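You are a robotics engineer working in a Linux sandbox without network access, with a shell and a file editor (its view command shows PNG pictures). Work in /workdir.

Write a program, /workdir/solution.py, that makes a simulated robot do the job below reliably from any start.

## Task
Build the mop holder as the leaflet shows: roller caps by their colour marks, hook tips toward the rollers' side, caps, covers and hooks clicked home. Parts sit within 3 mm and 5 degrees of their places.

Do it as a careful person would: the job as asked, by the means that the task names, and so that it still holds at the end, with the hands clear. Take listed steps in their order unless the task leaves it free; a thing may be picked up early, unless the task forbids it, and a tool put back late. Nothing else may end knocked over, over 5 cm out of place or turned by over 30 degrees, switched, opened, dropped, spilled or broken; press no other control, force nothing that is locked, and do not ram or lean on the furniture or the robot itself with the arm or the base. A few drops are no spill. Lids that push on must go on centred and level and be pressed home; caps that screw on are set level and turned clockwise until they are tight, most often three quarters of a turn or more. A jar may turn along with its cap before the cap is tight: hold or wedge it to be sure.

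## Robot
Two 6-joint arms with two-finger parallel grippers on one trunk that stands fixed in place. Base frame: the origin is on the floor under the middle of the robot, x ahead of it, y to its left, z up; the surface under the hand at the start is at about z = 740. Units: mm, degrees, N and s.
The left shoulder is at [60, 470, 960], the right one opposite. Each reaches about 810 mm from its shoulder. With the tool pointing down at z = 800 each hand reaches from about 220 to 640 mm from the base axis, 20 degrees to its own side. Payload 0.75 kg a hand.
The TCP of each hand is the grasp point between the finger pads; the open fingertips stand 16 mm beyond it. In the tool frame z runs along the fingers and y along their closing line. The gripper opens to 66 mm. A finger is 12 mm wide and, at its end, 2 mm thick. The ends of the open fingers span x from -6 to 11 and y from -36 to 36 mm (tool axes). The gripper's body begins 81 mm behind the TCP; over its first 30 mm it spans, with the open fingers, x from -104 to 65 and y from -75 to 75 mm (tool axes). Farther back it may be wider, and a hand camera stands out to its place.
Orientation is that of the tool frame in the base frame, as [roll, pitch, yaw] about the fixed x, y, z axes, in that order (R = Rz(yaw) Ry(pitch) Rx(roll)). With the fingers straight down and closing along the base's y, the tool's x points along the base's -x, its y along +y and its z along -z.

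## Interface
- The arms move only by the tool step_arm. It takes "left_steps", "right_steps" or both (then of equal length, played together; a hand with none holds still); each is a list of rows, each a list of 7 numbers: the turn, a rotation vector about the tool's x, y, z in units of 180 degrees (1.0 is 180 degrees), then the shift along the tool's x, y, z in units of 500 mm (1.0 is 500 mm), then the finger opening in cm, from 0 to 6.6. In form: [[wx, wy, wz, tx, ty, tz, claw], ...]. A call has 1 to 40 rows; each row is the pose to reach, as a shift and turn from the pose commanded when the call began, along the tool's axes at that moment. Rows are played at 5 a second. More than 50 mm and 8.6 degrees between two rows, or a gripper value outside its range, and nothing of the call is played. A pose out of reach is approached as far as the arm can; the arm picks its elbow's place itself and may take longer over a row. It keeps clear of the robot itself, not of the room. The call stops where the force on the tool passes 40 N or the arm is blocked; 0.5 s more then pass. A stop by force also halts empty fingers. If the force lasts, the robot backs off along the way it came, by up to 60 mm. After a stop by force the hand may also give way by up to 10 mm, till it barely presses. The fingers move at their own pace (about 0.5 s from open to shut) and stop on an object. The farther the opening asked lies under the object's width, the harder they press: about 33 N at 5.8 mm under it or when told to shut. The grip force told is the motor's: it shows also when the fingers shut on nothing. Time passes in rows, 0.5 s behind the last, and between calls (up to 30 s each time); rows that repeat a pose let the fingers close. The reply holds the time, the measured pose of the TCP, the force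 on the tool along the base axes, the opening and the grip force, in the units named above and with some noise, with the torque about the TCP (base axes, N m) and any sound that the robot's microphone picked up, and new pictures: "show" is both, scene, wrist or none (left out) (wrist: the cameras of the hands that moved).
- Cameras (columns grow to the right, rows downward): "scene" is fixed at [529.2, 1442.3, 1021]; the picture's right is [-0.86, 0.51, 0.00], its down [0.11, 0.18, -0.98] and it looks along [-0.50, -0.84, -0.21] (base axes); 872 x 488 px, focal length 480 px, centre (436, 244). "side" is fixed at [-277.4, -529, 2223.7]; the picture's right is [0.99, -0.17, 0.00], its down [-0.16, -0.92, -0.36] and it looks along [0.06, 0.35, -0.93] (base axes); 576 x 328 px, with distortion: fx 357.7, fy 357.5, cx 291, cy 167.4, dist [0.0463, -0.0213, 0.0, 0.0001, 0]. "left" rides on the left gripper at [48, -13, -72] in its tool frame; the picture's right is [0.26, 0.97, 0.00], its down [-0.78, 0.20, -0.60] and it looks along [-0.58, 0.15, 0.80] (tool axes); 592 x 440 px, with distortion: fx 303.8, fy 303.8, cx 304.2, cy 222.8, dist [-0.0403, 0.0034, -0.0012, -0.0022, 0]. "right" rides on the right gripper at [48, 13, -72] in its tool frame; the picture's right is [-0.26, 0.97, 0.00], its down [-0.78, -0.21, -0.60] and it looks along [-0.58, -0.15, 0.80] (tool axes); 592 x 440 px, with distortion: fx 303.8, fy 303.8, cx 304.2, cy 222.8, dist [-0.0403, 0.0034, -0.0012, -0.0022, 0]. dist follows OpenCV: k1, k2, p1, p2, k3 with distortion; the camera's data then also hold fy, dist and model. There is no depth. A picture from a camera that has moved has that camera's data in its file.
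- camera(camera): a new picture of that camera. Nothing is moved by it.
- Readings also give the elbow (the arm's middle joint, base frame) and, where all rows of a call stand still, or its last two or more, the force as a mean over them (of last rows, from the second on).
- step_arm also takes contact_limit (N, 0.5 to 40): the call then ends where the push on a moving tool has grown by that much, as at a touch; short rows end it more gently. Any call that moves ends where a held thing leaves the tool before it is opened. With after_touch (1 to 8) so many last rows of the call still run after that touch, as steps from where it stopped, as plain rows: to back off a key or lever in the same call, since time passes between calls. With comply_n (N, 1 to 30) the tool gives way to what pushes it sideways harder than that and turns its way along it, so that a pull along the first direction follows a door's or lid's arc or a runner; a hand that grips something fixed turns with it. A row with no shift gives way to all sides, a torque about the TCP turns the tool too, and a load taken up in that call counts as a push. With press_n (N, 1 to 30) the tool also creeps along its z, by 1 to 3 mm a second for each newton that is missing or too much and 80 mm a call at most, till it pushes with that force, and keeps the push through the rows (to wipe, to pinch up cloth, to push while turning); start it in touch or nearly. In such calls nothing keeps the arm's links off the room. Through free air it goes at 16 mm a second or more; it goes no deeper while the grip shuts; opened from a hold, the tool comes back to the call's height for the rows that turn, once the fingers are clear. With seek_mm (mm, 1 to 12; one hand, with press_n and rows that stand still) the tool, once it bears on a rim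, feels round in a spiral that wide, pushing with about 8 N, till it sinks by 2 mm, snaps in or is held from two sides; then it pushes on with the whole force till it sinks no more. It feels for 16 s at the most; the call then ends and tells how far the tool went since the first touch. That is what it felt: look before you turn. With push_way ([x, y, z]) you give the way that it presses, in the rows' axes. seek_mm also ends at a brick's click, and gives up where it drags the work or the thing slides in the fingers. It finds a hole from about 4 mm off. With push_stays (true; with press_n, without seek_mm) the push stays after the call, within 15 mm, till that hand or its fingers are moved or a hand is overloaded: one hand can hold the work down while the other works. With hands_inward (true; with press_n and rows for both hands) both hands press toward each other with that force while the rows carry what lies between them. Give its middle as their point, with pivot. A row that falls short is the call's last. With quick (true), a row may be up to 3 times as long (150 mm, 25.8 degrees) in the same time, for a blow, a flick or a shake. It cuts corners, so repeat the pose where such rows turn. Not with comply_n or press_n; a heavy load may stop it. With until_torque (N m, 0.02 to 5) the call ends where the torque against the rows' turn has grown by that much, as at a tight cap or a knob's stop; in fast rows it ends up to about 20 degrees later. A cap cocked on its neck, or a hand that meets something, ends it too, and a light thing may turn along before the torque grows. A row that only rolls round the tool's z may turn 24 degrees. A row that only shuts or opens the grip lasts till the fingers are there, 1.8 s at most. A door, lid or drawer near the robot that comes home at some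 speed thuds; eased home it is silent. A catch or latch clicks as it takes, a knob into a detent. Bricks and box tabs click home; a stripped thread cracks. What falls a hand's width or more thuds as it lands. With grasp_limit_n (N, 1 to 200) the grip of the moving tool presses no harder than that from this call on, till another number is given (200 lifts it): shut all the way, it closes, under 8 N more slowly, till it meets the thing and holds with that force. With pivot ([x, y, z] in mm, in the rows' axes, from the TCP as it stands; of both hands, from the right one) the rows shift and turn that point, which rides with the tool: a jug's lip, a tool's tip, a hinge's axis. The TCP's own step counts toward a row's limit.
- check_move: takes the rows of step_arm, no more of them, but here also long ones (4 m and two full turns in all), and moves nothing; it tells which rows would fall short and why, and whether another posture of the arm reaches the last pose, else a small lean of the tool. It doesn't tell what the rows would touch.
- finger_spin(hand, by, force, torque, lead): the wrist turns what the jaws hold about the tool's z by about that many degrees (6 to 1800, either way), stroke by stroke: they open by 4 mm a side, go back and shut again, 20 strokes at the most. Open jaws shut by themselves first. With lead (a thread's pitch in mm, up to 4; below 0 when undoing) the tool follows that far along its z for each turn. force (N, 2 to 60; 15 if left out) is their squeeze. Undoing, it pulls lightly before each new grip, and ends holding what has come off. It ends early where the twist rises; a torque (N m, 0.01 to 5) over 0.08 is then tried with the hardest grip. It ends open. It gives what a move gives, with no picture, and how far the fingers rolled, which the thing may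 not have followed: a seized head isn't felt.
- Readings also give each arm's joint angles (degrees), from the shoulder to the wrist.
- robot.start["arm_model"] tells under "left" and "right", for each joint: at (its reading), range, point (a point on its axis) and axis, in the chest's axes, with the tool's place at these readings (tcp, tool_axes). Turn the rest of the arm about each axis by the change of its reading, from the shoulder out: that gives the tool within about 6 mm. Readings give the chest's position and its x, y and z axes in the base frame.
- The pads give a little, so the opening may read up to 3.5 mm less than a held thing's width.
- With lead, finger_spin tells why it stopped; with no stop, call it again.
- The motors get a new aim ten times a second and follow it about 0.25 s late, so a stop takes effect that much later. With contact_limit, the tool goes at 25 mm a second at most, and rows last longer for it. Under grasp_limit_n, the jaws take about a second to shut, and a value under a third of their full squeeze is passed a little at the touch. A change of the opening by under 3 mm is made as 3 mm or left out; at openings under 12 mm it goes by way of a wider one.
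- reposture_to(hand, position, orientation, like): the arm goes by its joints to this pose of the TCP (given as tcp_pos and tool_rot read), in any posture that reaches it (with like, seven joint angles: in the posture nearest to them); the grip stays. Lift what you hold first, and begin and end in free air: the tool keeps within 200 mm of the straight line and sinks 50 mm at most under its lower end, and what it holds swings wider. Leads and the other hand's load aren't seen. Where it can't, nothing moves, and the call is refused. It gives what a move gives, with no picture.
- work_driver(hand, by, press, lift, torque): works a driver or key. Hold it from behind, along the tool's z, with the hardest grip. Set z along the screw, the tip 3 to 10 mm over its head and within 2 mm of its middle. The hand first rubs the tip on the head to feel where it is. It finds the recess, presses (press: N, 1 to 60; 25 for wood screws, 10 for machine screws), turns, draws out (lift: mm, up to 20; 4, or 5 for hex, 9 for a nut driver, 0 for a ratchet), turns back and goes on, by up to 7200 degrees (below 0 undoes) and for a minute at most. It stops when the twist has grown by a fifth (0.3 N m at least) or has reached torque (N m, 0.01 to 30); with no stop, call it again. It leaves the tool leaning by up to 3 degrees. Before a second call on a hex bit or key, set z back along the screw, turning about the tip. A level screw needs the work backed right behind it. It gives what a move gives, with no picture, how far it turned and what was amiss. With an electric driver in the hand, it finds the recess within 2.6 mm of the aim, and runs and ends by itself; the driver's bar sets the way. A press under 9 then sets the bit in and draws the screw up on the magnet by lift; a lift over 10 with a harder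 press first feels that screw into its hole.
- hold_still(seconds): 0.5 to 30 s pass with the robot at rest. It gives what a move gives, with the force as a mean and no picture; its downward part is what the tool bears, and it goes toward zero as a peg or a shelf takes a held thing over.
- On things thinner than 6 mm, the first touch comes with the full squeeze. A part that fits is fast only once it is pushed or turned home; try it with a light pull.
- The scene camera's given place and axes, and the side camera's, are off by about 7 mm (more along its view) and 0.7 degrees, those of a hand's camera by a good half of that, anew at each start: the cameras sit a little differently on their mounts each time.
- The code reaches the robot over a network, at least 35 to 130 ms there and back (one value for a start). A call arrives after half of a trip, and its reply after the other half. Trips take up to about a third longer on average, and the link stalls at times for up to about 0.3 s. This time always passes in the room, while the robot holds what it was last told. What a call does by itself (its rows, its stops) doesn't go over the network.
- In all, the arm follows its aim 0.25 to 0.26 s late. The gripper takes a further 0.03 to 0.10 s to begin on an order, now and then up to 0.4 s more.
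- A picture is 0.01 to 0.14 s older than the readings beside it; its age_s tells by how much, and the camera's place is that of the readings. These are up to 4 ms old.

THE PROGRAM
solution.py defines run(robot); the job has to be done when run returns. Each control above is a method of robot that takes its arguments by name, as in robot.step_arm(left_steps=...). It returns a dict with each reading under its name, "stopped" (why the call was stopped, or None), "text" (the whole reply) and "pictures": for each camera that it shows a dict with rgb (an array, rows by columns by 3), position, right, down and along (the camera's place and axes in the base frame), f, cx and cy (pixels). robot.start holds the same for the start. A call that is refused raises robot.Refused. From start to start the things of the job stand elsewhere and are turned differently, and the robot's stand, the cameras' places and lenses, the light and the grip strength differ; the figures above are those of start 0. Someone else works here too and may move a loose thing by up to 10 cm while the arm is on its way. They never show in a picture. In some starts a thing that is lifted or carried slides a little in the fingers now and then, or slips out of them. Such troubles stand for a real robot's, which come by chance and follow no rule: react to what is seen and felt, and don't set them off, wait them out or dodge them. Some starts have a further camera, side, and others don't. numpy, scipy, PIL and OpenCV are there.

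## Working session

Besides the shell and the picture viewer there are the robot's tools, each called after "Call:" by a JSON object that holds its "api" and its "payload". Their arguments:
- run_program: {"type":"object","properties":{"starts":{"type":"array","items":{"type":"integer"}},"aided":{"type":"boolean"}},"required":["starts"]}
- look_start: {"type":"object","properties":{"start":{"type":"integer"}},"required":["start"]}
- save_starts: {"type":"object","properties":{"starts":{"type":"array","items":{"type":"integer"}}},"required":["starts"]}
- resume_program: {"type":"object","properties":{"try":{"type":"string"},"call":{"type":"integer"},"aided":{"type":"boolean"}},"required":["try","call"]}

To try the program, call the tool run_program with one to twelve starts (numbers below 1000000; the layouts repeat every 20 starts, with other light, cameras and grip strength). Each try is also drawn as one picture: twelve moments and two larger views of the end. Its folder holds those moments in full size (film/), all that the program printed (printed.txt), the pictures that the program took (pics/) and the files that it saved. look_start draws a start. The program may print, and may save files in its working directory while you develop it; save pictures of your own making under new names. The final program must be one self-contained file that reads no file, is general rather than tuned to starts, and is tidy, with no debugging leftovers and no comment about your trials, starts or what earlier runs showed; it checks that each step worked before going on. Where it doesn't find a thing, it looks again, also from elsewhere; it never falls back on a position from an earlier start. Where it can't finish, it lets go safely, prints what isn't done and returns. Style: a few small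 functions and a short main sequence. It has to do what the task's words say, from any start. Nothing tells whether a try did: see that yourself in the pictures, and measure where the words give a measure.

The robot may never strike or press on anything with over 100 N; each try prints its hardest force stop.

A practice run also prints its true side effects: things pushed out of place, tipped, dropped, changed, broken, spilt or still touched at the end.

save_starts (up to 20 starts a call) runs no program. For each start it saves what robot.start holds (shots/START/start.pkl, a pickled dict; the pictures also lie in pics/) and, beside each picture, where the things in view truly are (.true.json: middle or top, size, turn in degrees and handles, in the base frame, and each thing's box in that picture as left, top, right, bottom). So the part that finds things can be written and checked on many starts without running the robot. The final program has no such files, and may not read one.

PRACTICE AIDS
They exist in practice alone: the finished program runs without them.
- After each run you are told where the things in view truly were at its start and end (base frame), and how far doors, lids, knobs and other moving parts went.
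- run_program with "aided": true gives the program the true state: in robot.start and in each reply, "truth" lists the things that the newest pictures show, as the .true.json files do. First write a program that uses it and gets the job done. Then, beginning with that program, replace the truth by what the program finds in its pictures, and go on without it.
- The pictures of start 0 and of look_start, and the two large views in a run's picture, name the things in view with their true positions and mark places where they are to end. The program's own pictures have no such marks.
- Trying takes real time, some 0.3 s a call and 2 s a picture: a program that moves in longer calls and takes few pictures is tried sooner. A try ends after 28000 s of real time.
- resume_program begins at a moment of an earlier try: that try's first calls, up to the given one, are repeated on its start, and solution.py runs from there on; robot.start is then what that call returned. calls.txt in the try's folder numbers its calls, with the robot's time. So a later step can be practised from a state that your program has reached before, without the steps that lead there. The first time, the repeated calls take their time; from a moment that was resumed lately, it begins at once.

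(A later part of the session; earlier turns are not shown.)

Call:
{"api": "run_program", "payload": {"starts": [0,11], "aided": true}}

```text
start 0: the program ran to its end; ended at 277 s after 155 calls; force stops 3, the hardest at 46 N; side effects: none; picture: runs/008_start0/film.png
truly, at the start (base frame, mm): mop holder plate middle [427.0, -80.0, 763.0], turned -94.0 degrees; rubber roller middle [290.0, 325.0, 756.0], turned 90.0 degrees; rubber roller middle [290.0, 275.0, 756.0], turned 90.0 degrees; rubber roller middle [290.0, 225.0, 756.0], turned 90.0 degrees; rubber roller middle [365.0, 342.0, 756.0], turned 143.0 degrees; rubber roller middle [335.0, 276.0, 756.0], turned 8.0 degrees; rubber roller middle [350.0, 225.0, 756.0], turned 90.0 degrees; spirit level middle [444.0, -530.0, 747.0], turned 176.0 degrees; red roller cap middle [490.0, 325.0, 752.0], turned 90.0 degrees; red roller cap middle [430.0, 325.0, 752.0], turned 90.0 degrees; blue roller cap middle [495.0, 176.0, 748.0], turned 105.0 degrees; blue roller cap middle [400.0, 213.0, 752.0], turned -95.0 degrees; green roller cap middle [524.0, 270.0, 752.0], turned -152.0 degrees; green roller cap middle [430.0, 275.0, 752.0], turned 90.0 degrees; cloth hook middle [310.0, -377.0, 755.0], turned -173.0 degrees; cloth hook middle [297.0, -437.0, 755.0], turned -122.0 degrees
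truly, at the end (base frame, mm): mop holder plate middle [427.0, -80.0, 763.0], turned -94.0 degrees; rubber roller middle [290.0, 325.0, 756.0], turned 90.0 degrees; rubber roller middle [290.0, 275.0, 756.0], turned 90.0 degrees; rubber roller middle [290.0, 227.0, 756.0], turned 90.0 degrees; rubber roller middle [365.0, 343.0, 756.0], turned 143.0 degrees; rubber roller middle [335.0, 276.0, 756.0], turned 8.0 degrees; rubber roller middle [350.0, 225.0, 756.0], turned 90.0 degrees; spirit level middle [444.0, -530.0, 747.0], turned 176.0 degrees; red roller cap middle [490.0, 325.0, 752.0], turned 90.0 degrees; red roller cap middle [430.0, 325.0, 752.0], turned 90.0 degrees; blue roller cap middle [495.0, 176.0, 748.0], turned 105.0 degrees; blue roller cap middle [400.0, 213.0, 752.0], turned -95.0 degrees; green roller cap middle [524.0, 270.0, 752.0], turned -152.0 degrees; green roller cap middle [430.0, 275.0, 752.0], turned 90.0 degrees; cloth hook middle [310.0, -377.0, 755.0], turned -173.0 degrees; cloth hook middle [297.0, -437.0, 755.0], turned -122.0 degrees
]
  settle True 6 [2.23 2.3  9.74] [-0.07 -0.4   1.24] [-0.13 -0.63 -0.16  0.37 -0.14 -0.14]
right 346 0.96 [ 4.63 -0.97 -2.77  0.9  -1.35  2.56] [421.12 -76.17] -91.59585128631608
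  settle True 2 [0.2  0.21 2.17] [ 0.12 -0.03  0.77] [-0.17 -0.75 -0.15  0.49 -0.16 -0.26]
right 312 0.94 [ 0.89 -1.44 -2.68  0.08 -0.67  0.01] [423.68 -75.21] -93.04301931680007
  settle False 8 [-0.12  0.63  2.85] [-0.11 -0.05  0.03] [-0.16 -1.02 -0.13  0.53 -0.36 -0.38]
right 326 0.94 [ 0.    0.58  0.11  0.03  0.02 -0.08] [423.32 -75.62] -92.88187605822235
  settle True 2 [-1.63 -0.33 -0.65] [0.13 0.17 0.74] [-0.13 -1.   -0.15  0.56 -0.2  -0.54]
right 399 0.86 [-0.14  0.06 -0.14  0.17 -0.18 -0.03] [423.19 -75.46] -92.97662450975332
  settle True 0 [0.07 0.2  0.91] [0.07 0.2  0.91] [-0.11 -1.02 -0.23  0.53 -0.09 -0.44]
right 363 0.94 [ 0.43 -0.49  0.02 -0.   -0.02  0.05] [424.42 -75.2 ] -93.36097552875076
  settle True 2 [-0.54  0.16 -0.5 ] [-0.17 -0.04 -0.04] [-0.15 -1.05 -0.12  0.7  -0.21 -0.46]
right 110 0.94 [ 0.05 -0.16 -0.28 -0.   -0.05 -0.03] [424.6  -75.17] -93.3991827305862
[-0.03  0.1  -0.11  1.83 -0.42  1.48 -0.    0.07 -0.04 -0.27 -0.18 -0.08 -0.26 -0.07 -0.29 -0.15 -0.14  0.03  0.93]
dict_keys(['stopped', 'text', 'taken', 'truth', 'pictures', 'call'])
  settle False 8 [-25.57  33.9   -5.96] [-217.17  252.2   -73.06] [ -15.28 -139.81  319.16   28.27 -161.8    23.6 ]
left 18 0.60 [ 8.26 -3.01  1.54  0.14 -0.1  -1.46] [426.8  -77.24] -93.7296189700784
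  settle False 8 [-92.33  49.94 -38.78] [  8.07 399.14  18.92] [337.83  35.67  14.01 600.17  96.41 124.2 ]
left 36 0.55 [-1.87  6.54 -9.61 -0.34  0.88  0.18] [426.86 -77.26] -93.73048761440513
  settle False 8 [-133.46  733.88  156.29] [-188.56  707.28  -37.41] [ 278.24  129.74 -212.72  230.96  257.4   180.65]
left 0 0.00 [ 0.  0.  0.  0.  0. -0.] [424.6  -75.17] -93.3991827305862
  settle False 8 [-205.06  741.29  -84.18] [-882.76  794.89 -165.08] [  127.52   772.84 -1447.28  -967.26  -287.52   983.19]
left 0 0.00 [-0. -0.  0. -0.  0. -0.] [424.6  -75.17] -93.3991827305862
  settle False 8 [ 59.2  -6.3 400.1] [-121.3  190.   520.7] [  185.7    815.14 -1593.06 -2292.93  -176.7   2461.1 ]
left 0 0.00 [ 0.  0.  0.  0. -0.  0.] [424.6  -75.17] -93.3991827305862
  settle False 8 [-25.7 177.  340.5] [ 91.49 176.82 408.28] [  249.12  2930.28 -5991.36 -1698.05   849.79  4317.98]
left 0 0.00 [ 0.  0. -0. -0.  0.  0.] [424.6  -75.17] -93.3991827305862
[-0. -0. -0. -0. -0. -0. -0. -0. -0. -0. -0. -0. -0. -0. -0. -0. -0. -0. -0.]

start 11: the program ran to its end; ended at 262 s after 154 calls; force stops 0; side effects: none; picture: runs/008_start11/film.png
truly, at the start (base frame, mm): mop holder plate middle [435.0, -35.0, 763.0], turned -84.0 degrees; rubber roller middle [301.0, 397.0, 756.0], turned -26.0 degrees; rubber roller middle [313.0, 335.0, 756.0], turned 92.0 degrees; rubber roller middle [344.0, 273.0, 756.0], turned 117.0 degrees; rubber roller middle [404.0, 388.0, 756.0], turned -24.0 degrees; rubber roller middle [373.0, 337.0, 756.0], turned 92.0 degrees; rubber roller middle [405.0, 284.0, 756.0], turned -175.0 degrees; spirit level middle [384.0, -309.0, 751.0], turned -20.0 degrees; red roller cap middle [512.0, 391.0, 752.0], turned 92.0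 degrees; red roller cap middle [452.0, 389.0, 752.0], turned 92.0 degrees; blue roller cap middle [497.0, 243.0, 748.0], turned -38.0 degrees; blue roller cap middle [455.0, 290.0, 752.0], turned 92.0 degrees; green roller cap middle [513.0, 341.0, 752.0], turned 92.0 degrees; green roller cap middle [453.0, 339.0, 752.0], turned 92.0 degrees; cloth hook middle [296.0, -335.0, 766.0], turned -84.0 degrees; cloth hook middle [296.0, -415.0, 766.0], turned -100.0 degrees
truly, at the end (base frame, mm): mop holder plate middle [435.0, -35.0, 763.0], turned -84.0 degrees; rubber roller middle [302.0, 397.0, 756.0], turned -26.0 degrees; rubber roller middle [314.0, 335.0, 756.0], turned 92.0 degrees; rubber roller middle [344.0, 273.0, 756.0], turned 117.0 degrees; rubber roller middle [404.0, 388.0, 756.0], turned -24.0 degrees; rubber roller middle [373.0, 337.0, 756.0], turned 92.0 degrees; rubber roller middle [405.0, 284.0, 756.0], turned -175.0 degrees; spirit level middle [384.0, -309.0, 751.0], turned -20.0 degrees; red roller cap middle [512.0, 391.0, 752.0], turned 92.0 degrees; red roller cap middle [452.0, 389.0, 752.0], turned 92.0 degrees; blue roller cap middle [497.0, 243.0, 748.0], turned -38.0 degrees; blue roller cap middle [466.0, 288.0, 752.0], turned 90.0 degrees; green roller cap middle [513.0, 341.0, 752.0], turned 92.0 degrees; green roller cap middle [453.0, 339.0, 752.0], turned 92.0 degrees; cloth hook middle [296.0, -335.0, 766.0], turned -84.0 degrees; cloth hook middle [296.0, -415.0, 766.0], turned -100.0 degrees
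3 -0.98 -0.36  0.25  0.15  0.05]
right 339 0.96 [-1.92 -3.05  0.61 -0.49  0.9  -0.05] [435.3  -38.52] -84.15256472876905
  settle False 8 [ 0.35 -0.75  0.81] [-1.13 -0.15  0.52] [ 0.02 -1.1  -0.24  0.36 -0.11  0.03]
right 276 0.92 [ 0.48  0.02 -1.08  0.04 -0.34  0.08] [436.49 -38.61] -84.67861731262137
  settle True 4 [-1.63 -0.67  0.21] [ 0.27 -0.07  0.31] [ 0.03 -1.21 -0.06  0.47 -0.12 -0.18]
right 329 0.93 [-0.03  0.42  0.18  0.03 -0.03 -0.05] [436.48 -38.81] -84.51791160689937
  settle True 0 [ 0.31 -0.2  -0.1 ] [ 0.31 -0.2  -0.1 ] [-0.02 -1.18 -0.09  0.56 -0.08 -0.21]
right 416 0.85 [ 0.51  0.19 -0.71  0.04 -0.23 -0.05] [436.08 -38.79] -84.54149795813052
  settle True 2 [-0.19 -2.13  0.37] [-0.29 -0.03  0.06] [-0.05 -1.31  0.1   0.37 -0.2  -0.1 ]
right 395 0.95 [ 0.36 -0.11  0.07  0.02 -0.03 -0.01] [436.42 -39.1 ] -84.7606306800515
  settle True 0 [-0.09 -0.28  1.12] [-0.09 -0.28  1.12] [-0.11 -1.38  0.11  0.52 -0.15 -0.16]
right 108 0.96 [ 0.03 -0.07  0.03 -0.06 -0.04 -0.03] [436.84 -39.09] -84.81280341881207
[-0.05 -0.11  0.16 -0.71  0.07  0.72 -0.07  0.07 -0.04 -0.18 -0.05 -0.04 -0.36  0.05 -0.21 -0.01 -0.27  0.02  0.1 ]
dict_keys(['stopped', 'text', 'taken', 'truth', 'pictures', 'call'])
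  settle False 8 [-11.17  12.9   -1.96] [-218.67  297.    -93.86] [   0.02 -110.98  226.17   17.22 -114.84   19.37]
left 0 0.00 [-0. -0.  0.  0.  0. -0.] [436.84 -39.09] -84.81280341881207
  settle False 8 [-175.13  172.44  -53.98] [-177.23  175.74  -53.48] [   0.1  -123.02  280.12    2.83 -139.87   22.27]
left 105 0.66 [-0.63 -4.66  4.34  1.18  0.02 -0.15] [431.97 -35.45] -84.13557476289587
  settle False 8 [-241.84  284.85  -38.4 ] [-50.87  20.02 161.91] [  73.4  -144.04  231.93  -43.03  -15.98  109.91]
left 257 0.93 [-0.65 -3.55 -6.88 -0.39  1.34  0.49] [433.12 -36.54] -84.32684852691578
  settle False 8 [-180.69  -82.95  135.22] [ -63.08 -146.06   14.45] [ -16.52  210.66 -335.77 -249.51   24.52  157.09]
left 0 0.00 [ 0. -0.  0. -0.  0. -0.] [433.12 -36.54] -84.32684852691578
  settle False 8 [-20.89 -80.14 146.99] [243.84 375.84 268.65] [  94.75  228.01 -332.77  -47.08   16.58   81.24]
left 0 0.00 [ 0.  0.  0. -0.  0.  0.] [433.12 -36.54] -84.32684852691578
  settle False 8 [231.26 571.03 273.45] [124.88 497.04 299.5 ] [  729.32  2145.39 -4227.84 -1505.15  -742.91  1937.62]
left 0 0.00 [ 0.  0. -0.  0.  0. -0.] [433.12 -36.54] -84.32684852691578
[ 0.84 -0.07 -0.32 -1.92  1.28  1.86 -0.01 -0.02  0.03 -0.07  0.01 -0.04 -0.03 -0.07 -0.02  0.13  0.01  0.04 -0.57]
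```

```bash
cd /workdir; ls; wc -l *.py; cat core.py
```

```text
__pycache__
ba0.py
ba1.pkl
ba1.py
core.py
dbg.py
dev.py
edge.py
fing.py
k0.py
kin1.py
mont.py
pics
runs
shots
solution.py
start0
tab.py
v
vis.py
   27 ba0.py
   42 ba1.py
  438 core.py
   18 dbg.py
   59 dev.py
   78 edge.py
   56 fing.py
   28 k0.py
   28 kin1.py
   17 mont.py
   39 solution.py
   14 tab.py
   15 vis.py
  859 total
import cv2
import numpy as np
from numpy.linalg import inv, norm
from scipy.spatial.transform import Rotation

# ---------------------------------------------------------------- geometry

TABLE, TRAY_FLOOR, PLATE_TOP = 740.0, 744.0, 752.0


def frame(rot=np.eye(3), pos=(0, 0, 0)):
    m = np.eye(4)
    m[:3, :3], m[:3, 3] = rot, pos
    return m


def shift(x, y, z):
    return frame(pos=(x, y, z))


def turn(axis, degrees):
    c, s = np.cos(np.radians(degrees)), np.sin(np.radians(degrees))
    i, j = (axis + 1) % 3, (axis + 2) % 3
    m = np.eye(4)
    m[i, i], m[i, j], m[j, i], m[j, j] = c, -s, s, c
    return m


def flat(x, y, z, yaw=0.0):
    return shift(x, y, z) @ turn(2, yaw)


def yaw_of(m):
    return np.degrees(np.arctan2(m[1, 0], m[0, 0]))


def wrap(degrees):
    return (degrees + 180) % 360 - 180


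def twist(x):
    """The frame for a shift (mm) and a rotation vector (degrees)."""
    return frame(cv2.Rodrigues(np.radians(x[3:]))[0], x[:3])


def untwist(m):
    return np.r_[m[:3, 3], Rotation.from_matrix(m[:3, :3]).as_rotvec(degrees=True)]


def apply(m, points):
    return np.asarray(points, float) @ m[:3, :3].T + m[:3, 3]


def spread(*sigmas):
    return np.diag(np.square(sigmas, dtype=float))


# ---------------------------------------------------------------- shapes
# A shape is a list of convex solids, each a look and its corner points.

LOOKS = dict(white=(.33, .34, .33), dark=(-.33, -.34, -.33), red=(1, -.5, -.5), green=(-.7, 1, -.3),
             blue=(-.8, -.2, 1), lime=(.4, .6, -1))


def lathe(u, v, *rings):
    a = np.linspace(0, 2 * np.pi, 28, endpoint=False)
    return np.vstack([np.c_[u + r * np.cos(a), v + r * np.sin(a), np.full(len(a), z)] for r, z in rings])


def block(u, v, *layers):
    return np.array([(u + i * a / 2, v + j * b / 2, z) for a, b, z in layers for i in (-1, 1) for j in (-1, 1)])


def moved(m, shape):
    return [(look, apply(m, points)) for look, points in shape]


AXLES = [(u, 12) for u in (-140, -90, -25, 25, 90, 140)]
STUDS = [(u, -28) for u in (-172.5, -57.5, 57.5, 172.5)]
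BOSSES = [(-205, 12), (205, 12)]
CRADLE = (57.5, 24)
MARKS = dict(red=(-115, -28), blue=(0, -28), green=(115, -28))
PLATE = ([(colour, block(*at, (36, 8, .1))) for colour, at in MARKS.items()]
         + [('white', block(0, 41.15, (390, 2, .1)))]
         + [('white', lathe(*at, (5.05, 0), (5.05, 23.9), (4.6, 24.4))) for at in AXLES]
         + [('white', lathe(*at, (3.55, 24.4), (3.55, 32.3), (2.85, 33))) for at in AXLES]
         + [('white', block(*at, (9.7, 9.7, 0), (9.7, 9.7, 9.5), (8.7, 8.7, 10))) for at in STUDS]
         + [('white', lathe(*at, (6, 0), (6, 7), (5.5, 7.5))) for at in BOSSES]
         + [('dark', block(CRADLE[0] + u, CRADLE[1] + v, (a, b, 0), (a, b, 4))) for s in (-1, 1)
            for u, v, a, b in ((17.6 * s, 0, 2, 17.2), (14 * s, 7.6, 9, 2), (14 * s, -7.6, 9, 2))])

PAD_X, TIP_Z = 3.7, 17.0
FINGER = np.array([(8.7, .1, 17.1), (-1.3, .1, 17.1), (8.7, 1.9, 17.1), (-1.3, 1.9, 17.1),
                   (20, 4.4, -30), (-17.5, 4.4, -30), (18.3, 21.7, -30), (-17.5, 21.7, -30)])
KNUCKLE = np.array([(x, y, z) for x, z in ((19, -30), (33, -42), (36, -55), (-20, -30), (-20, -50))
                    for y in (3, 22)])


def fingers(opening, solid=FINGER):
    return [('dark', (solid + [0, opening / 2, 0]) * [1, side, 1]) for side in (-1, 1)]


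# ---------------------------------------------------------------- pictures

class View:
    """One picture of a hand's camera."""

    def __init__(self, picture):
        self.rgb = picture['rgb']
        self.smooth = cv2.GaussianBlur(self.rgb.astype(np.float32), (0, 0), .7)
        self.f, self.centre = picture['f'], np.array([picture['cx'], picture['cy']])
        self.dist = np.array(picture.get('dist', np.zeros(5)))
        self.size = np.array(self.rgb.shape[1::-1])
        self.hidden = np.zeros(self.rgb.shape[:2], bool)

    def pixels(self, n):
        x, y = n[..., 0], n[..., 1]
        k1, k2, p1, p2 = self.dist[:4]
        r = x * x + y * y
        k = 1 + k1 * r + k2 * r * r
        return np.stack([x * k + 2 * p1 * x * y + p2 * (r + 2 * x * x),
                         y * k + p1 * (r + 2 * y * y) + 2 * p2 * x * y], -1) * self.f + self.centre

    def project(self, points):
        return self.pixels(np.clip(points[..., :2] / np.maximum(points[..., 2:], 1), -2.5, 2.5))

    def ray(self, uv):
        n = aim = (np.asarray(uv, float) - self.centre) / self.f
        for _ in range(5):
            n = n + aim - (self.pixels(n) - self.centre) / self.f
        return np.concatenate([n, np.ones_like(n[..., :1])], -1)

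    def cover(self, pose, shape, margin=0):
        """The pixels that a shape takes up, given its pose in the camera's frame."""
        mask = np.zeros(self.hidden.shape, np.uint8)
        for _, points in shape:
            rim = self.rim(pose, points, 8)
            if rim is not None and len(rim[0]) > 2:
                polygon = [np.round(rim[1]).astype(np.int32)]
                cv2.fillPoly(mask, polygon, 1)
                if margin:
                    cv2.polylines(mask, polygon, True, 1, 2 * margin)
        return mask > 0

    def rim(self, pose, points, step):
        """Samples of a convex solid's outline: its points, their pixels and outward normals."""
        seen = apply(pose, points)
        if seen[:, 2].min() < 3:
            return None
        n = seen[:, :2] / seen[:, 2:]
        if (n.min(0) > (1.15, .85)).any() or (n.max(0) < (-1.15, -.85)).any():
            return None
        a = cv2.convexHull(n.astype(np.float32), returnPoints=False)[:, 0]
        b = np.roll(a, -1)
        edge = n[b] - n[a]
        length = norm(edge, axis=1) + 1e-9
        ends = np.r_[0, np.cumsum(length)]
        s = np.arange(step / 2, ends[-1] * self.f, step) / self.f
        k = np.searchsorted(ends, s) - 1
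        t = ((s - ends[k]) / length[k])[:, None]
        a, b = a[k], b[k]
        w = t / seen[b, 2:] / (t / seen[b, 2:] + (1 - t) / seen[a, 2:])
        return (points[a] * (1 - w) + points[b] * w, self.pixels(np.clip(n[a] + edge[k] * t, -1.3, 1.3)),
                edge[k, ::-1] * [1, -1] / length[k, None])

    def outline(self, pose, shape, hidden, step=4):
        """The outline samples of a shape that can be seen, with the colour weights of their edges."""
        rims = [(look, rim) for look, points in shape
                if (rim := self.rim(pose, points, step)) is not None and len(rim[0]) > 2]
        out = [(np.zeros((0, 3)), np.zeros((0, 2)), np.zeros((0, 2)), np.zeros((0, 3)))]
        owners = np.zeros(hidden.shape, np.uint8)
        polygons = [[np.round(rim[1]).astype(np.int32)] for _, rim in rims]
        first, last = owners, owners.copy()
        for k in range(len(rims)):
            cv2.fillPoly(last, polygons[k], k + 1)
            cv2.fillPoly(first, polygons[-1 - k], len(rims) - k)
        for k, (look, (points, uv, normal)) in enumerate(rims):
            if look is None:
                continue
            ok = (uv > 3).all(1) & (uv < self.size - 4).all(1)
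            for reach in (0, 2):
                x, y = np.clip(np.round(uv + reach * normal).astype(int), 0, self.size - 1).T
                ok &= ~hidden[y, x] & ((last[y, x] == 0) | (last[y, x] == k + 1) & (first[y, x] == k + 1))
            out.append((points[ok], uv[ok], normal[ok], np.tile(LOOKS[look], (ok.sum(), 1))))
        return [np.concatenate(column) for column in zip(*out)]

    def edges(self, uv, normal, weights, reach):
        """For each sample, how far outward the best edge lies and how strong it is."""
        s = np.arange(-reach - 1, reach + 1.01, .5)
        at = (uv[:, None] + normal[:, None] * s[None, :, None]).astype(np.float32)
        line = cv2.remap(self.smooth, at[..., 0], at[..., 1], cv2.INTER_LINEAR, borderMode=cv2.BORDER_REPLICATE)
        line = np.einsum('ijk,ik->ij', line, weights)
        fall, s = line[:, :-2] - line[:, 2:], s[1:-1]
        k = np.argmax((fall * np.exp(-.5 * (s / reach) ** 2))[:, 1:-1], 1) + 1
        a, b, c = (fall[np.arange(len(k)), k + i] for i in (-1, 0, 1))
        return s[k] + .5 * np.clip(.5 * (a - c) / np.minimum(a - 2 * b + c, -1e-3), -1, 1), b

    def fit(self, pose, shape, cov, reaches=(12, 8, 5, 3, 2), hidden=None, step=4):
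        """Draws a shape's outline onto the picture's edges, from a pose known as well as cov says."""
        hidden = self.hidden if hidden is None else hidden
        fit, prior = Fit(pose), inv(cov)
        for reach in reaches:
            points, uv, normal, weights = self.outline(fit.pose, shape, hidden, step)
            if len(uv) < 8:
                return Fit(pose)
            gap, strength = self.edges(uv, normal, weights, reach)
            seen = apply(fit.pose, points)
            slope = np.c_[normal, -(normal * seen[:, :2]).sum(1) / seen[:, 2]] * self.f / seen[:, 2:]
            slope = slope @ fit.pose[:3, :3]
            jac = np.c_[slope, np.radians(np.cross(points, slope))]
            so_far, x = untwist(inv(pose) @ fit.pose), np.zeros(6)
            for width in reach * np.array([1, .7, .5, .35, .3, .3]):
                trust = np.clip(strength / 5, 0, 1) ** 2 / (1 + ((gap - jac @ x) / width) ** 2) ** 2
                fit.info = jac.T @ (jac * trust[:, None])
                x = np.linalg.solve(fit.info + prior, jac.T @ (trust * gap) - prior @ so_far)
            fit.pose = fit.pose @ twist(x)
            good = (strength > 2.5) & (abs(gap - jac @ x) < 1.2)
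            fit.hits, fit.share = good.sum(), good.mean()
            fit.dbg = (uv, normal, gap - jac @ x, strength, good)
        return fit


class Fit:
    """A fitted pose, the information on it, and the number and share of outline samples that met an edge."""

    def __init__(self, pose):
        self.pose, self.info, self.hits, self.share = pose, np.zeros((6, 6)), 0, 0.0


# ---------------------------------------------------------------- kinematics

SHOULDERS = dict(left=np.array([60, 470, 960.]), right=np.array([60, -470, 960.]))
JOINT_AXES = (2, 1, 1, 2, 1, 2)
LINKS = [shift(0, 0, 0), shift(59.5, 0, 300), shift(0, 0, 200), shift(0, 0, 100), shift(0, 0, 199.8), shift(0, 0, 0)]


def forward(side, q):
    m = shift(*SHOULDERS[side])
    for axis, angle, link in zip(JOINT_AXES, q, LINKS):
        m = m @ turn(axis, angle) @ link
    return m


def inverse(side, m):
    wrist = m[:3, 3] - 199.8 * m[:3, 2] - SHOULDERS[side]
    upper, crank = np.hypot(59.5, 300), np.arctan2(59.5, 300)
    bend = np.arccos(np.clip((wrist @ wrist - upper ** 2 - 300 ** 2) / (600 * upper), -1, 1))
    lift = np.arctan2(norm(wrist[:2]), wrist[2]) - np.arctan2(300 * np.sin(bend), upper + 300 * np.cos(bend))
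    q = np.degrees([np.arctan2(wrist[1], wrist[0]), lift - crank, bend + crank])
    w = (turn(2, q[0]) @ turn(1, q[1] + q[2]))[:3, :3].T @ m[:3, :3]
    return np.r_[q, np.degrees([np.arctan2(w[1, 2], w[0, 2]), np.arccos(np.clip(w[2, 2], -1, 1)),
                                np.arctan2(w[2, 1], -w[2, 0])])]


def hand_at(point, yaw, lean=0.0):
    """The hand's pose with the middle of its fingertips at a point; it leans toward the heading yaw."""
    return flat(*point, yaw) @ turn(1, 180 - lean) @ shift(-PAD_X, 0, -TIP_Z)


def dead_band(q):
    """How far each joint rests beyond its command after a rising and after a falling move."""
    reach = 306 * np.sin(np.radians(q[1] + 11.2)) + 300 * np.sin(np.radians(q[1] + q[2]))
    return (np.array([-.15, reach / 1150, -.15, -.15, -.15, -.2]),
            np.array([.15, .63 + reach / 240, .55, .15, .25, .2]))


def between(a, b, step=20):
    """Poses along the straight way from a to b, without a."""
    way = untwist(inv(a) @ b)
    n = int(max(norm(way[:3]) / step, norm(way[3:]) / 7)) + 1
    return [a @ twist(way * k / n) for k in range(1, n + 1)]


class Arm:
    """One arm, moved in true coordinates: its joint errors, camera mount and friction are allowed for."""

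    ERRORS = [1, 1, 1, 2, 2, 2] + [.2, .2, .2, .5, .5, .3] + [.7, .7, .7, .3, .3, .3] + [2]

    def __init__(self, robot, side):
        self.robot, self.side, self.claw = robot, side, 66.0
        self.errors = np.zeros(len(self.ERRORS))
        self.note(robot.start)
        self.command, self.bias = self.read.copy(), np.zeros(6)
        picture = robot.start['pictures'][side]
        given = frame(np.c_[picture['right'], picture['down'], picture['along']], picture['position'])
        self.mount = twist(untwist(inv(self.read) @ given))

    def note(self, reply):
        self.reply, self.width = reply, reply[self.side + '_gripper_width']
        rot = Rotation.from_euler('xyz', reply[self.side + '_tool_rot'], degrees=True)
        self.read = frame(rot.as_matrix(), reply[self.side + '_tcp_pos'])
        self.q = inverse(self.side, self.read)

    def joint_errors(self, q, errors):
        return errors[:6] + errors[6:12] * np.sin(np.radians(q - [0, 35, 80, 0, 60, 0]))

    def pose(self, q=None, errors=None):
        """Where the hand truly is at these joint readings."""
        q, errors = self.q if q is None else q, self.errors if errors is None else errors
        return shift(0, 0, errors[18]) @ forward(self.side, q + self.joint_errors(q, errors)) @ twist(errors[12:18])

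    def joints(self, pose):
        """The joint readings at which the hand truly has this pose."""
        true = inverse(self.side, shift(0, 0, -self.errors[18]) @ pose @ inv(twist(self.errors[12:18])))
        return true - self.joint_errors(true - self.errors[:6], self.errors)

    def play(self, commands, claw=None, **options):
        """Sends commanded poses as rows, forty to a call."""
        self.claw = self.claw if claw is None else float(np.clip(claw, 0, 66))
        poses = []
        for command in commands:
            poses += between((poses or [self.command])[-1], command, 46)
        for k in range(0, len(poses), 40):
            steps = [untwist(inv(self.command) @ pose) for pose in poses[k:k + 40]]
            rows = [[*(s[3:] / 180), *(s[:3] / 500), self.claw / 10] for s in steps]
            self.note(self.robot.step_arm(**{self.side + '_steps': rows}, **options))
            self.command = poses[k:k + 40][-1]
            if self.reply['stopped']:
                self.command, self.bias = self.read.copy(), np.zeros(6)
                return False
        return True

    def follow(self, path, claw=None, **options):
        """Leads the joints along a path of readings, each commanded to the edge of its dead band."""
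        commands, last, sense = [], self.q, np.zeros(6)
        lag = self.q - inverse(self.side, self.command) - self.bias
        for q in path:
            rising, falling = dead_band(q)
            moves = abs(q - last) > .015
            sense = np.where(moves, np.sign(q - last), sense)
            lag = np.where(sense > 0, rising, np.where(sense < 0, falling, lag))
            commands.append(forward(self.side, q - lag - self.bias))
            last = np.where(moves, q, last)
        before = self.q
        if not self.play(commands, claw, **options):
            return False
        went = (sense != 0) & (abs(self.q - before) > .15)
        self.bias = self.bias + went * .5 * (self.q - path[-1])
        return True

    def glide(self, goal, step=20, claw=None, **options):
        """Moves the hand along a straight line."""
        return self.follow([self.joints(pose) for pose in between(self.pose(), goal, step)], claw, **options)

    def swing(self, goal, claw=None):
        """Moves the hand by its joints, for long ways through free air."""
        end = self.joints(goal)
        way = end - self.q
        n = int(max(norm(goal[:3, 3] - self.pose()[:3, 3]) / 38, norm(way[3:] - [0, 0, way[0]]) / 6.5, 1)) + 1
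        return self.follow([self.q + way * k / n for k in range(1, n + 1)] + [end], claw)

    def settle(self, goal, side=.4, height=1.5, angle=.8, point=(PAD_X, 0, TIP_Z), tries=8):
        """Corrects the hand till the given point of it and its attitude are within these limits."""
        def miss(q):
            pose = self.pose(q)
            rot = Rotation.from_matrix(goal[:3, :3] @ pose[:3, :3].T).as_rotvec(degrees=True)
            return np.r_[apply(goal, point) - apply(pose, point), rot] / [side, side, height, angle, angle, angle]
        for n in range(tries):
            e = miss(self.q)
            if max(norm(e[:2]), abs(e[2]), norm(e[3:])) < 1:
                self.n = n
                return True
            jac = np.array([(e - miss(self.q + .01 * unit)) / .01 for unit in np.eye(6)]).T
            step = np.linalg.solve(jac.T @ jac + np.diag([3, 3, 1, .1, .1, .1]) * min(1, 4 / norm(e) ** 2), jac.T @ e)
            self.follow([self.q + step])
        self.n = tries
        return False

    def grip(self, opening):
        self.play([self.command] * 2, opening)
        return self.width

    def look(self):
        reply = self.robot.camera(camera=self.side)
        self.last_camera_reply = reply
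        return self.view(reply['pictures'][self.side])

    def view(self, picture):
        view = View(picture)
        view.q, view.arm, view.opening = self.q, self, self.width
        view.hidden = view.cover(inv(self.mount), fingers(self.width) + fingers(self.width, KNUCKLE), 4)
        return view

    def camera(self, view, errors=None):
        return self.pose(view.q, errors) @ self.mount

    def find_mount(self, view):
        """Finds the camera's place on the hand from the outline of the open fingertips."""
        hand = inv(self.mount)
        far = np.ones(view.hidden.shape, np.uint8)
        for tip in view.project(apply(hand, [(PAD_X, y * view.opening / 2, TIP_Z) for y in (-1, 1)])):
            cv2.circle(far, tuple(tip.astype(int)), 120, 0, -1)
        fit = view.fit(hand, fingers(view.opening), spread(5, 5, 5, .15, .15, .15),
                       (36, 36, 28, 20, 14, 9, 6, 4, 3, 2), far > 0, 3)
        self.mount_fit = fit
        if fit.share > .75:
            self.mount = inv(fit.pose)
        return fit.share > .75


class Bench:
    """What is known of the plate's place and, from every sight of it, of both arms' errors."""

    def __init__(self, robot):
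        self.arms = [Arm(robot, side) for side in SHOULDERS]
        self.state = np.zeros(2 * len(Arm.ERRORS) + 3)
        self.cov = spread(*Arm.ERRORS, *Arm.ERRORS, 50, 50, 10)
        self.placed = []

    def plate(self, state=None):
        x, y, yaw = (self.state if state is None else state)[-3:]
        return flat(x, y, PLATE_TOP, yaw)

    def errors_of(self, arm, state):
        return np.split(state[:-3], 2)[self.arms.index(arm)]

    def doubt_plate(self, mm, place=None):
        if place is not None:
            self.state[-3:] = place
        self.cov[-3:, -3:] += spread(mm, mm, mm / 4)

    def fit_plate(self, view, state, reaches, hidden=None):
        def expected(s):
            return inv(view.arm.camera(view, self.errors_of(view.arm, s))) @ self.plate(s)
        pose = expected(state)
        jac = np.array([untwist(inv(pose) @ expected(state + .01 * unit)) / .01 for unit in np.eye(len(state))]).T
        cov = jac @ self.cov @ jac.T + spread(.3, .3, .3, .08, .08, .08)
        fit = view.fit(pose, PLATE + self.placed, cov, reaches, hidden)
        gain = self.cov @ jac.T @ inv(cov)
        fit.innov = untwist(inv(pose) @ fit.pose)
        fit.state = state + gain @ fit.innov
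        fit.cov = self.cov - gain @ (cov - inv(inv(cov) + fit.info / 2)) @ gain.T
        return fit

    def accept(self, fit):
        self.state, self.cov = fit.state, (fit.cov + fit.cov.T) / 2
        for arm in self.arms:
            arm.errors = self.errors_of(arm, self.state)
```

```bash
cd /workdir; cat solution.py; cat dbg.py; cat vis.py; cat mont.py; ls runs; ls runs/008_start0
```

```text
import sys; sys.path.insert(0,'/workdir')
from core import *
from dbg import *
def run(robot):
    robot=Rec(robot); B=Bench(robot); L,R=B.arms; shots=[]
    tr=robot.start['truth']; P=tr[0]; B.doubt_plate(0,[*P['centre'][:2],P['yaw']]); px,py=P['centre'][:2]
    for a in (L,R):
        print(a.find_mount(a.view(robot.start['pictures'][a.side])),a.mount_fit.share,a.mount[:3,3])
    L.swing(hand_at((300,380,950),0))
    def shot(a,p,yaw,lean,tag,st=False):
        g=hand_at(p,yaw,lean); a.swing(g); e=(a.pose()@inv(g))
        e0=a.pose()[:3,3]-g[:3,3]
        if st: ok=a.settle(g); print('  settle',ok,a.n,e0,a.pose()[:3,3]-g[:3,3],a.bias)
        v=a.look()
        if tag=='plate':
            f=B.fit_plate(v,B.state,(30,24,18,12,8,5,3,2,2)); print(a.side,f.hits,'%.2f'%f.share,f.innov,B.plate(f.state)[:2,3],f.state[-1])
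            if f.share>.6: B.accept(f)
        shots.append((tag,pack(v))); return v
    for k,(a,sg) in enumerate(((R,-1),(L,1))):
        for p,yaw,lean in (((400,py+sg*60,900),0,-15),((380,py+sg*140,850),-sg*40,10),((430,py+sg*120,830),sg*40,-5),((400,py+sg*160,840),-sg*80,15),((440,py+sg*140,830),0,0),((440,py+sg*140,830),sg*90,0)):
            shot(a,(p[0]+px-427,p[1],p[2]),yaw,lean,'plate',True)
        print(a.errors)
        if a is R:
            print(a.last_camera_reply.keys())
            hs=np.array([t['centre'] for t in tr if 'hook' in t['name']]); c=hs.mean(0); lv=[t['centre'] for t in tr if 'level' in t['name']][0]
            shot(a,(c[0]+40,c[1],900),0,-20,'survey'); shot(a,(c[0]+150,c[1],900),0,-20,'survey')
            for h in hs:
                for yaw,lean in ((0,0),(90,0),(-70,0),(0,-20),(-120,15),(130,15)):
                    d=turn(2,yaw)[:3,0]; shot(a,(h[0]+10*d[0],h[1]+10*d[1],810),yaw,lean,'hook')
            for yaw in (0,90,-90):
                shot(a,(c[0]+175,c[1],790),yaw,0,'cover')
            for yaw in (0,90,-60):
                shot(a,(lv[0],lv[1],780),yaw,0,'level')
            a.swing(hand_at((300,-380,950),0))
        else:
            for n in (5,9):
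                h=tr[n]['centre']
                for yaw,lean in ((0,0),(-90,0),(0,20)): shot(a,(h[0],h[1],785),yaw,lean,'roller' if n==5 else 'cap')
    pickle.dump((robot.log,shots,B.state),open('log.pkl','wb'))
import pickle, time, numpy as np, cv2
from vis import *
np.set_printoptions(precision=2,suppress=True,linewidth=170)
class Rec:
    """wraps the robot and records every call"""
    def __init__(s,robot): s.r=robot; s.start=robot.start; s.Refused=robot.Refused; s.log=[robot.start]
    def __getattr__(s,n):
        def f(**kw):
            r=getattr(s.r,n)(**kw); r['call']=(n,kw); s.log.append(r); return r
        return f
def drawfit(v,fit,s=2,box=None,o=None):
    if o is None: o=cv2.resize(v.rgb,None,fx=s,fy=s,interpolation=cv2.INTER_CUBIC)
    if hasattr(fit,'dbg'):
        for p,g in zip(fit.dbg[0],fit.dbg[4]): cv2.circle(o,tuple(np.round((p+.5)*s-.5).astype(int)),1,(255,255,0) if g else (255,0,255),-1)
    if box: o=o[box[1]*s:box[3]*s,box[0]*s:box[2]*s]
    return o
def pack(v):
    return dict(rgb=v.rgb,f=v.f,cx=v.centre[0],cy=v.centre[1],dist=v.dist,q=v.q,side=v.arm.side,opening=v.opening,mount=v.arm.mount.copy(),cam=v.arm.camera(v))
import cv2, numpy as np
def grid(im,s=3,box=None,step=20):
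    x0,y0,x1,y1=box or (0,0,im.shape[1],im.shape[0])
    o=cv2.resize(np.ascontiguousarray(im[y0:y1,x0:x1]),None,fx=s,fy=s,interpolation=cv2.INTER_CUBIC)
    for x in range((x0+step-1)//step*step,x1,step):
        for y in range((y0+step-1)//step*step,y1,step):
            cv2.circle(o,(int((x-x0+.5)*s),int((y-y0+.5)*s)),1,(255,255,0),-1)
        cv2.putText(o,str(x),(int((x-x0)*s)-10,12),0,.4,(255,0,255),1)
    for y in range((y0+step-1)//step*step,y1,step): cv2.putText(o,str(y),(0,int((y-y0)*s)+5),0,.4,(255,0,255),1)
    return o
def save(f,im): cv2.imwrite(f,np.ascontiguousarray(im[...,::-1]))
def tile(ims,cols):
    h=max(i.shape[0] for i in ims); w=max(i.shape[1] for i in ims); W=np.zeros((h*((len(ims)+cols-1)//cols),w*cols,3),np.uint8)
    for k,i in enumerate(ims): W[k//cols*h:k//cols*h+i.shape[0],k%cols*w:k%cols*w+i.shape[1]]=i
    return W
import sys
from PIL import Image, ImageDraw
def mont(out, files, cols=3, scale=1, rot=False, crop=None):
    ims=[]
    for f in files:
        im=Image.open(f).convert('RGB') if isinstance(f,str) else Image.fromarray(f)
        if crop: im=im.crop(crop)
        if rot: im=im.rotate(180)
        if scale!=1: im=im.resize((int(im.width*scale),int(im.height*scale)),Image.BICUBIC)
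        if isinstance(f,str): ImageDraw.Draw(im).text((3,3),f.split('/')[-1],fill=(255,255,0))
        ims.append(im)
    w=max(i.width for i in ims);h=max(i.height for i in ims)
    W=Image.new('RGB',(w*min(cols,len(ims)),h*((len(ims)+cols-1)//cols)))
    for k,im in enumerate(ims): W.paste(im,((k%cols)*w,(k//cols)*h))
    W.save(out)
if __name__=='__main__':
    mont(sys.argv[1], sys.argv[4:], int(sys.argv[2]), float(sys.argv[3]))
002_start1
003_start0
004_start0
005_start0
006_start1
006_start2
006_start3
007_start1
008_start0
008_start11
calls.txt
film
film.png
log.pkl
pics
printed.txt
solution.py
```

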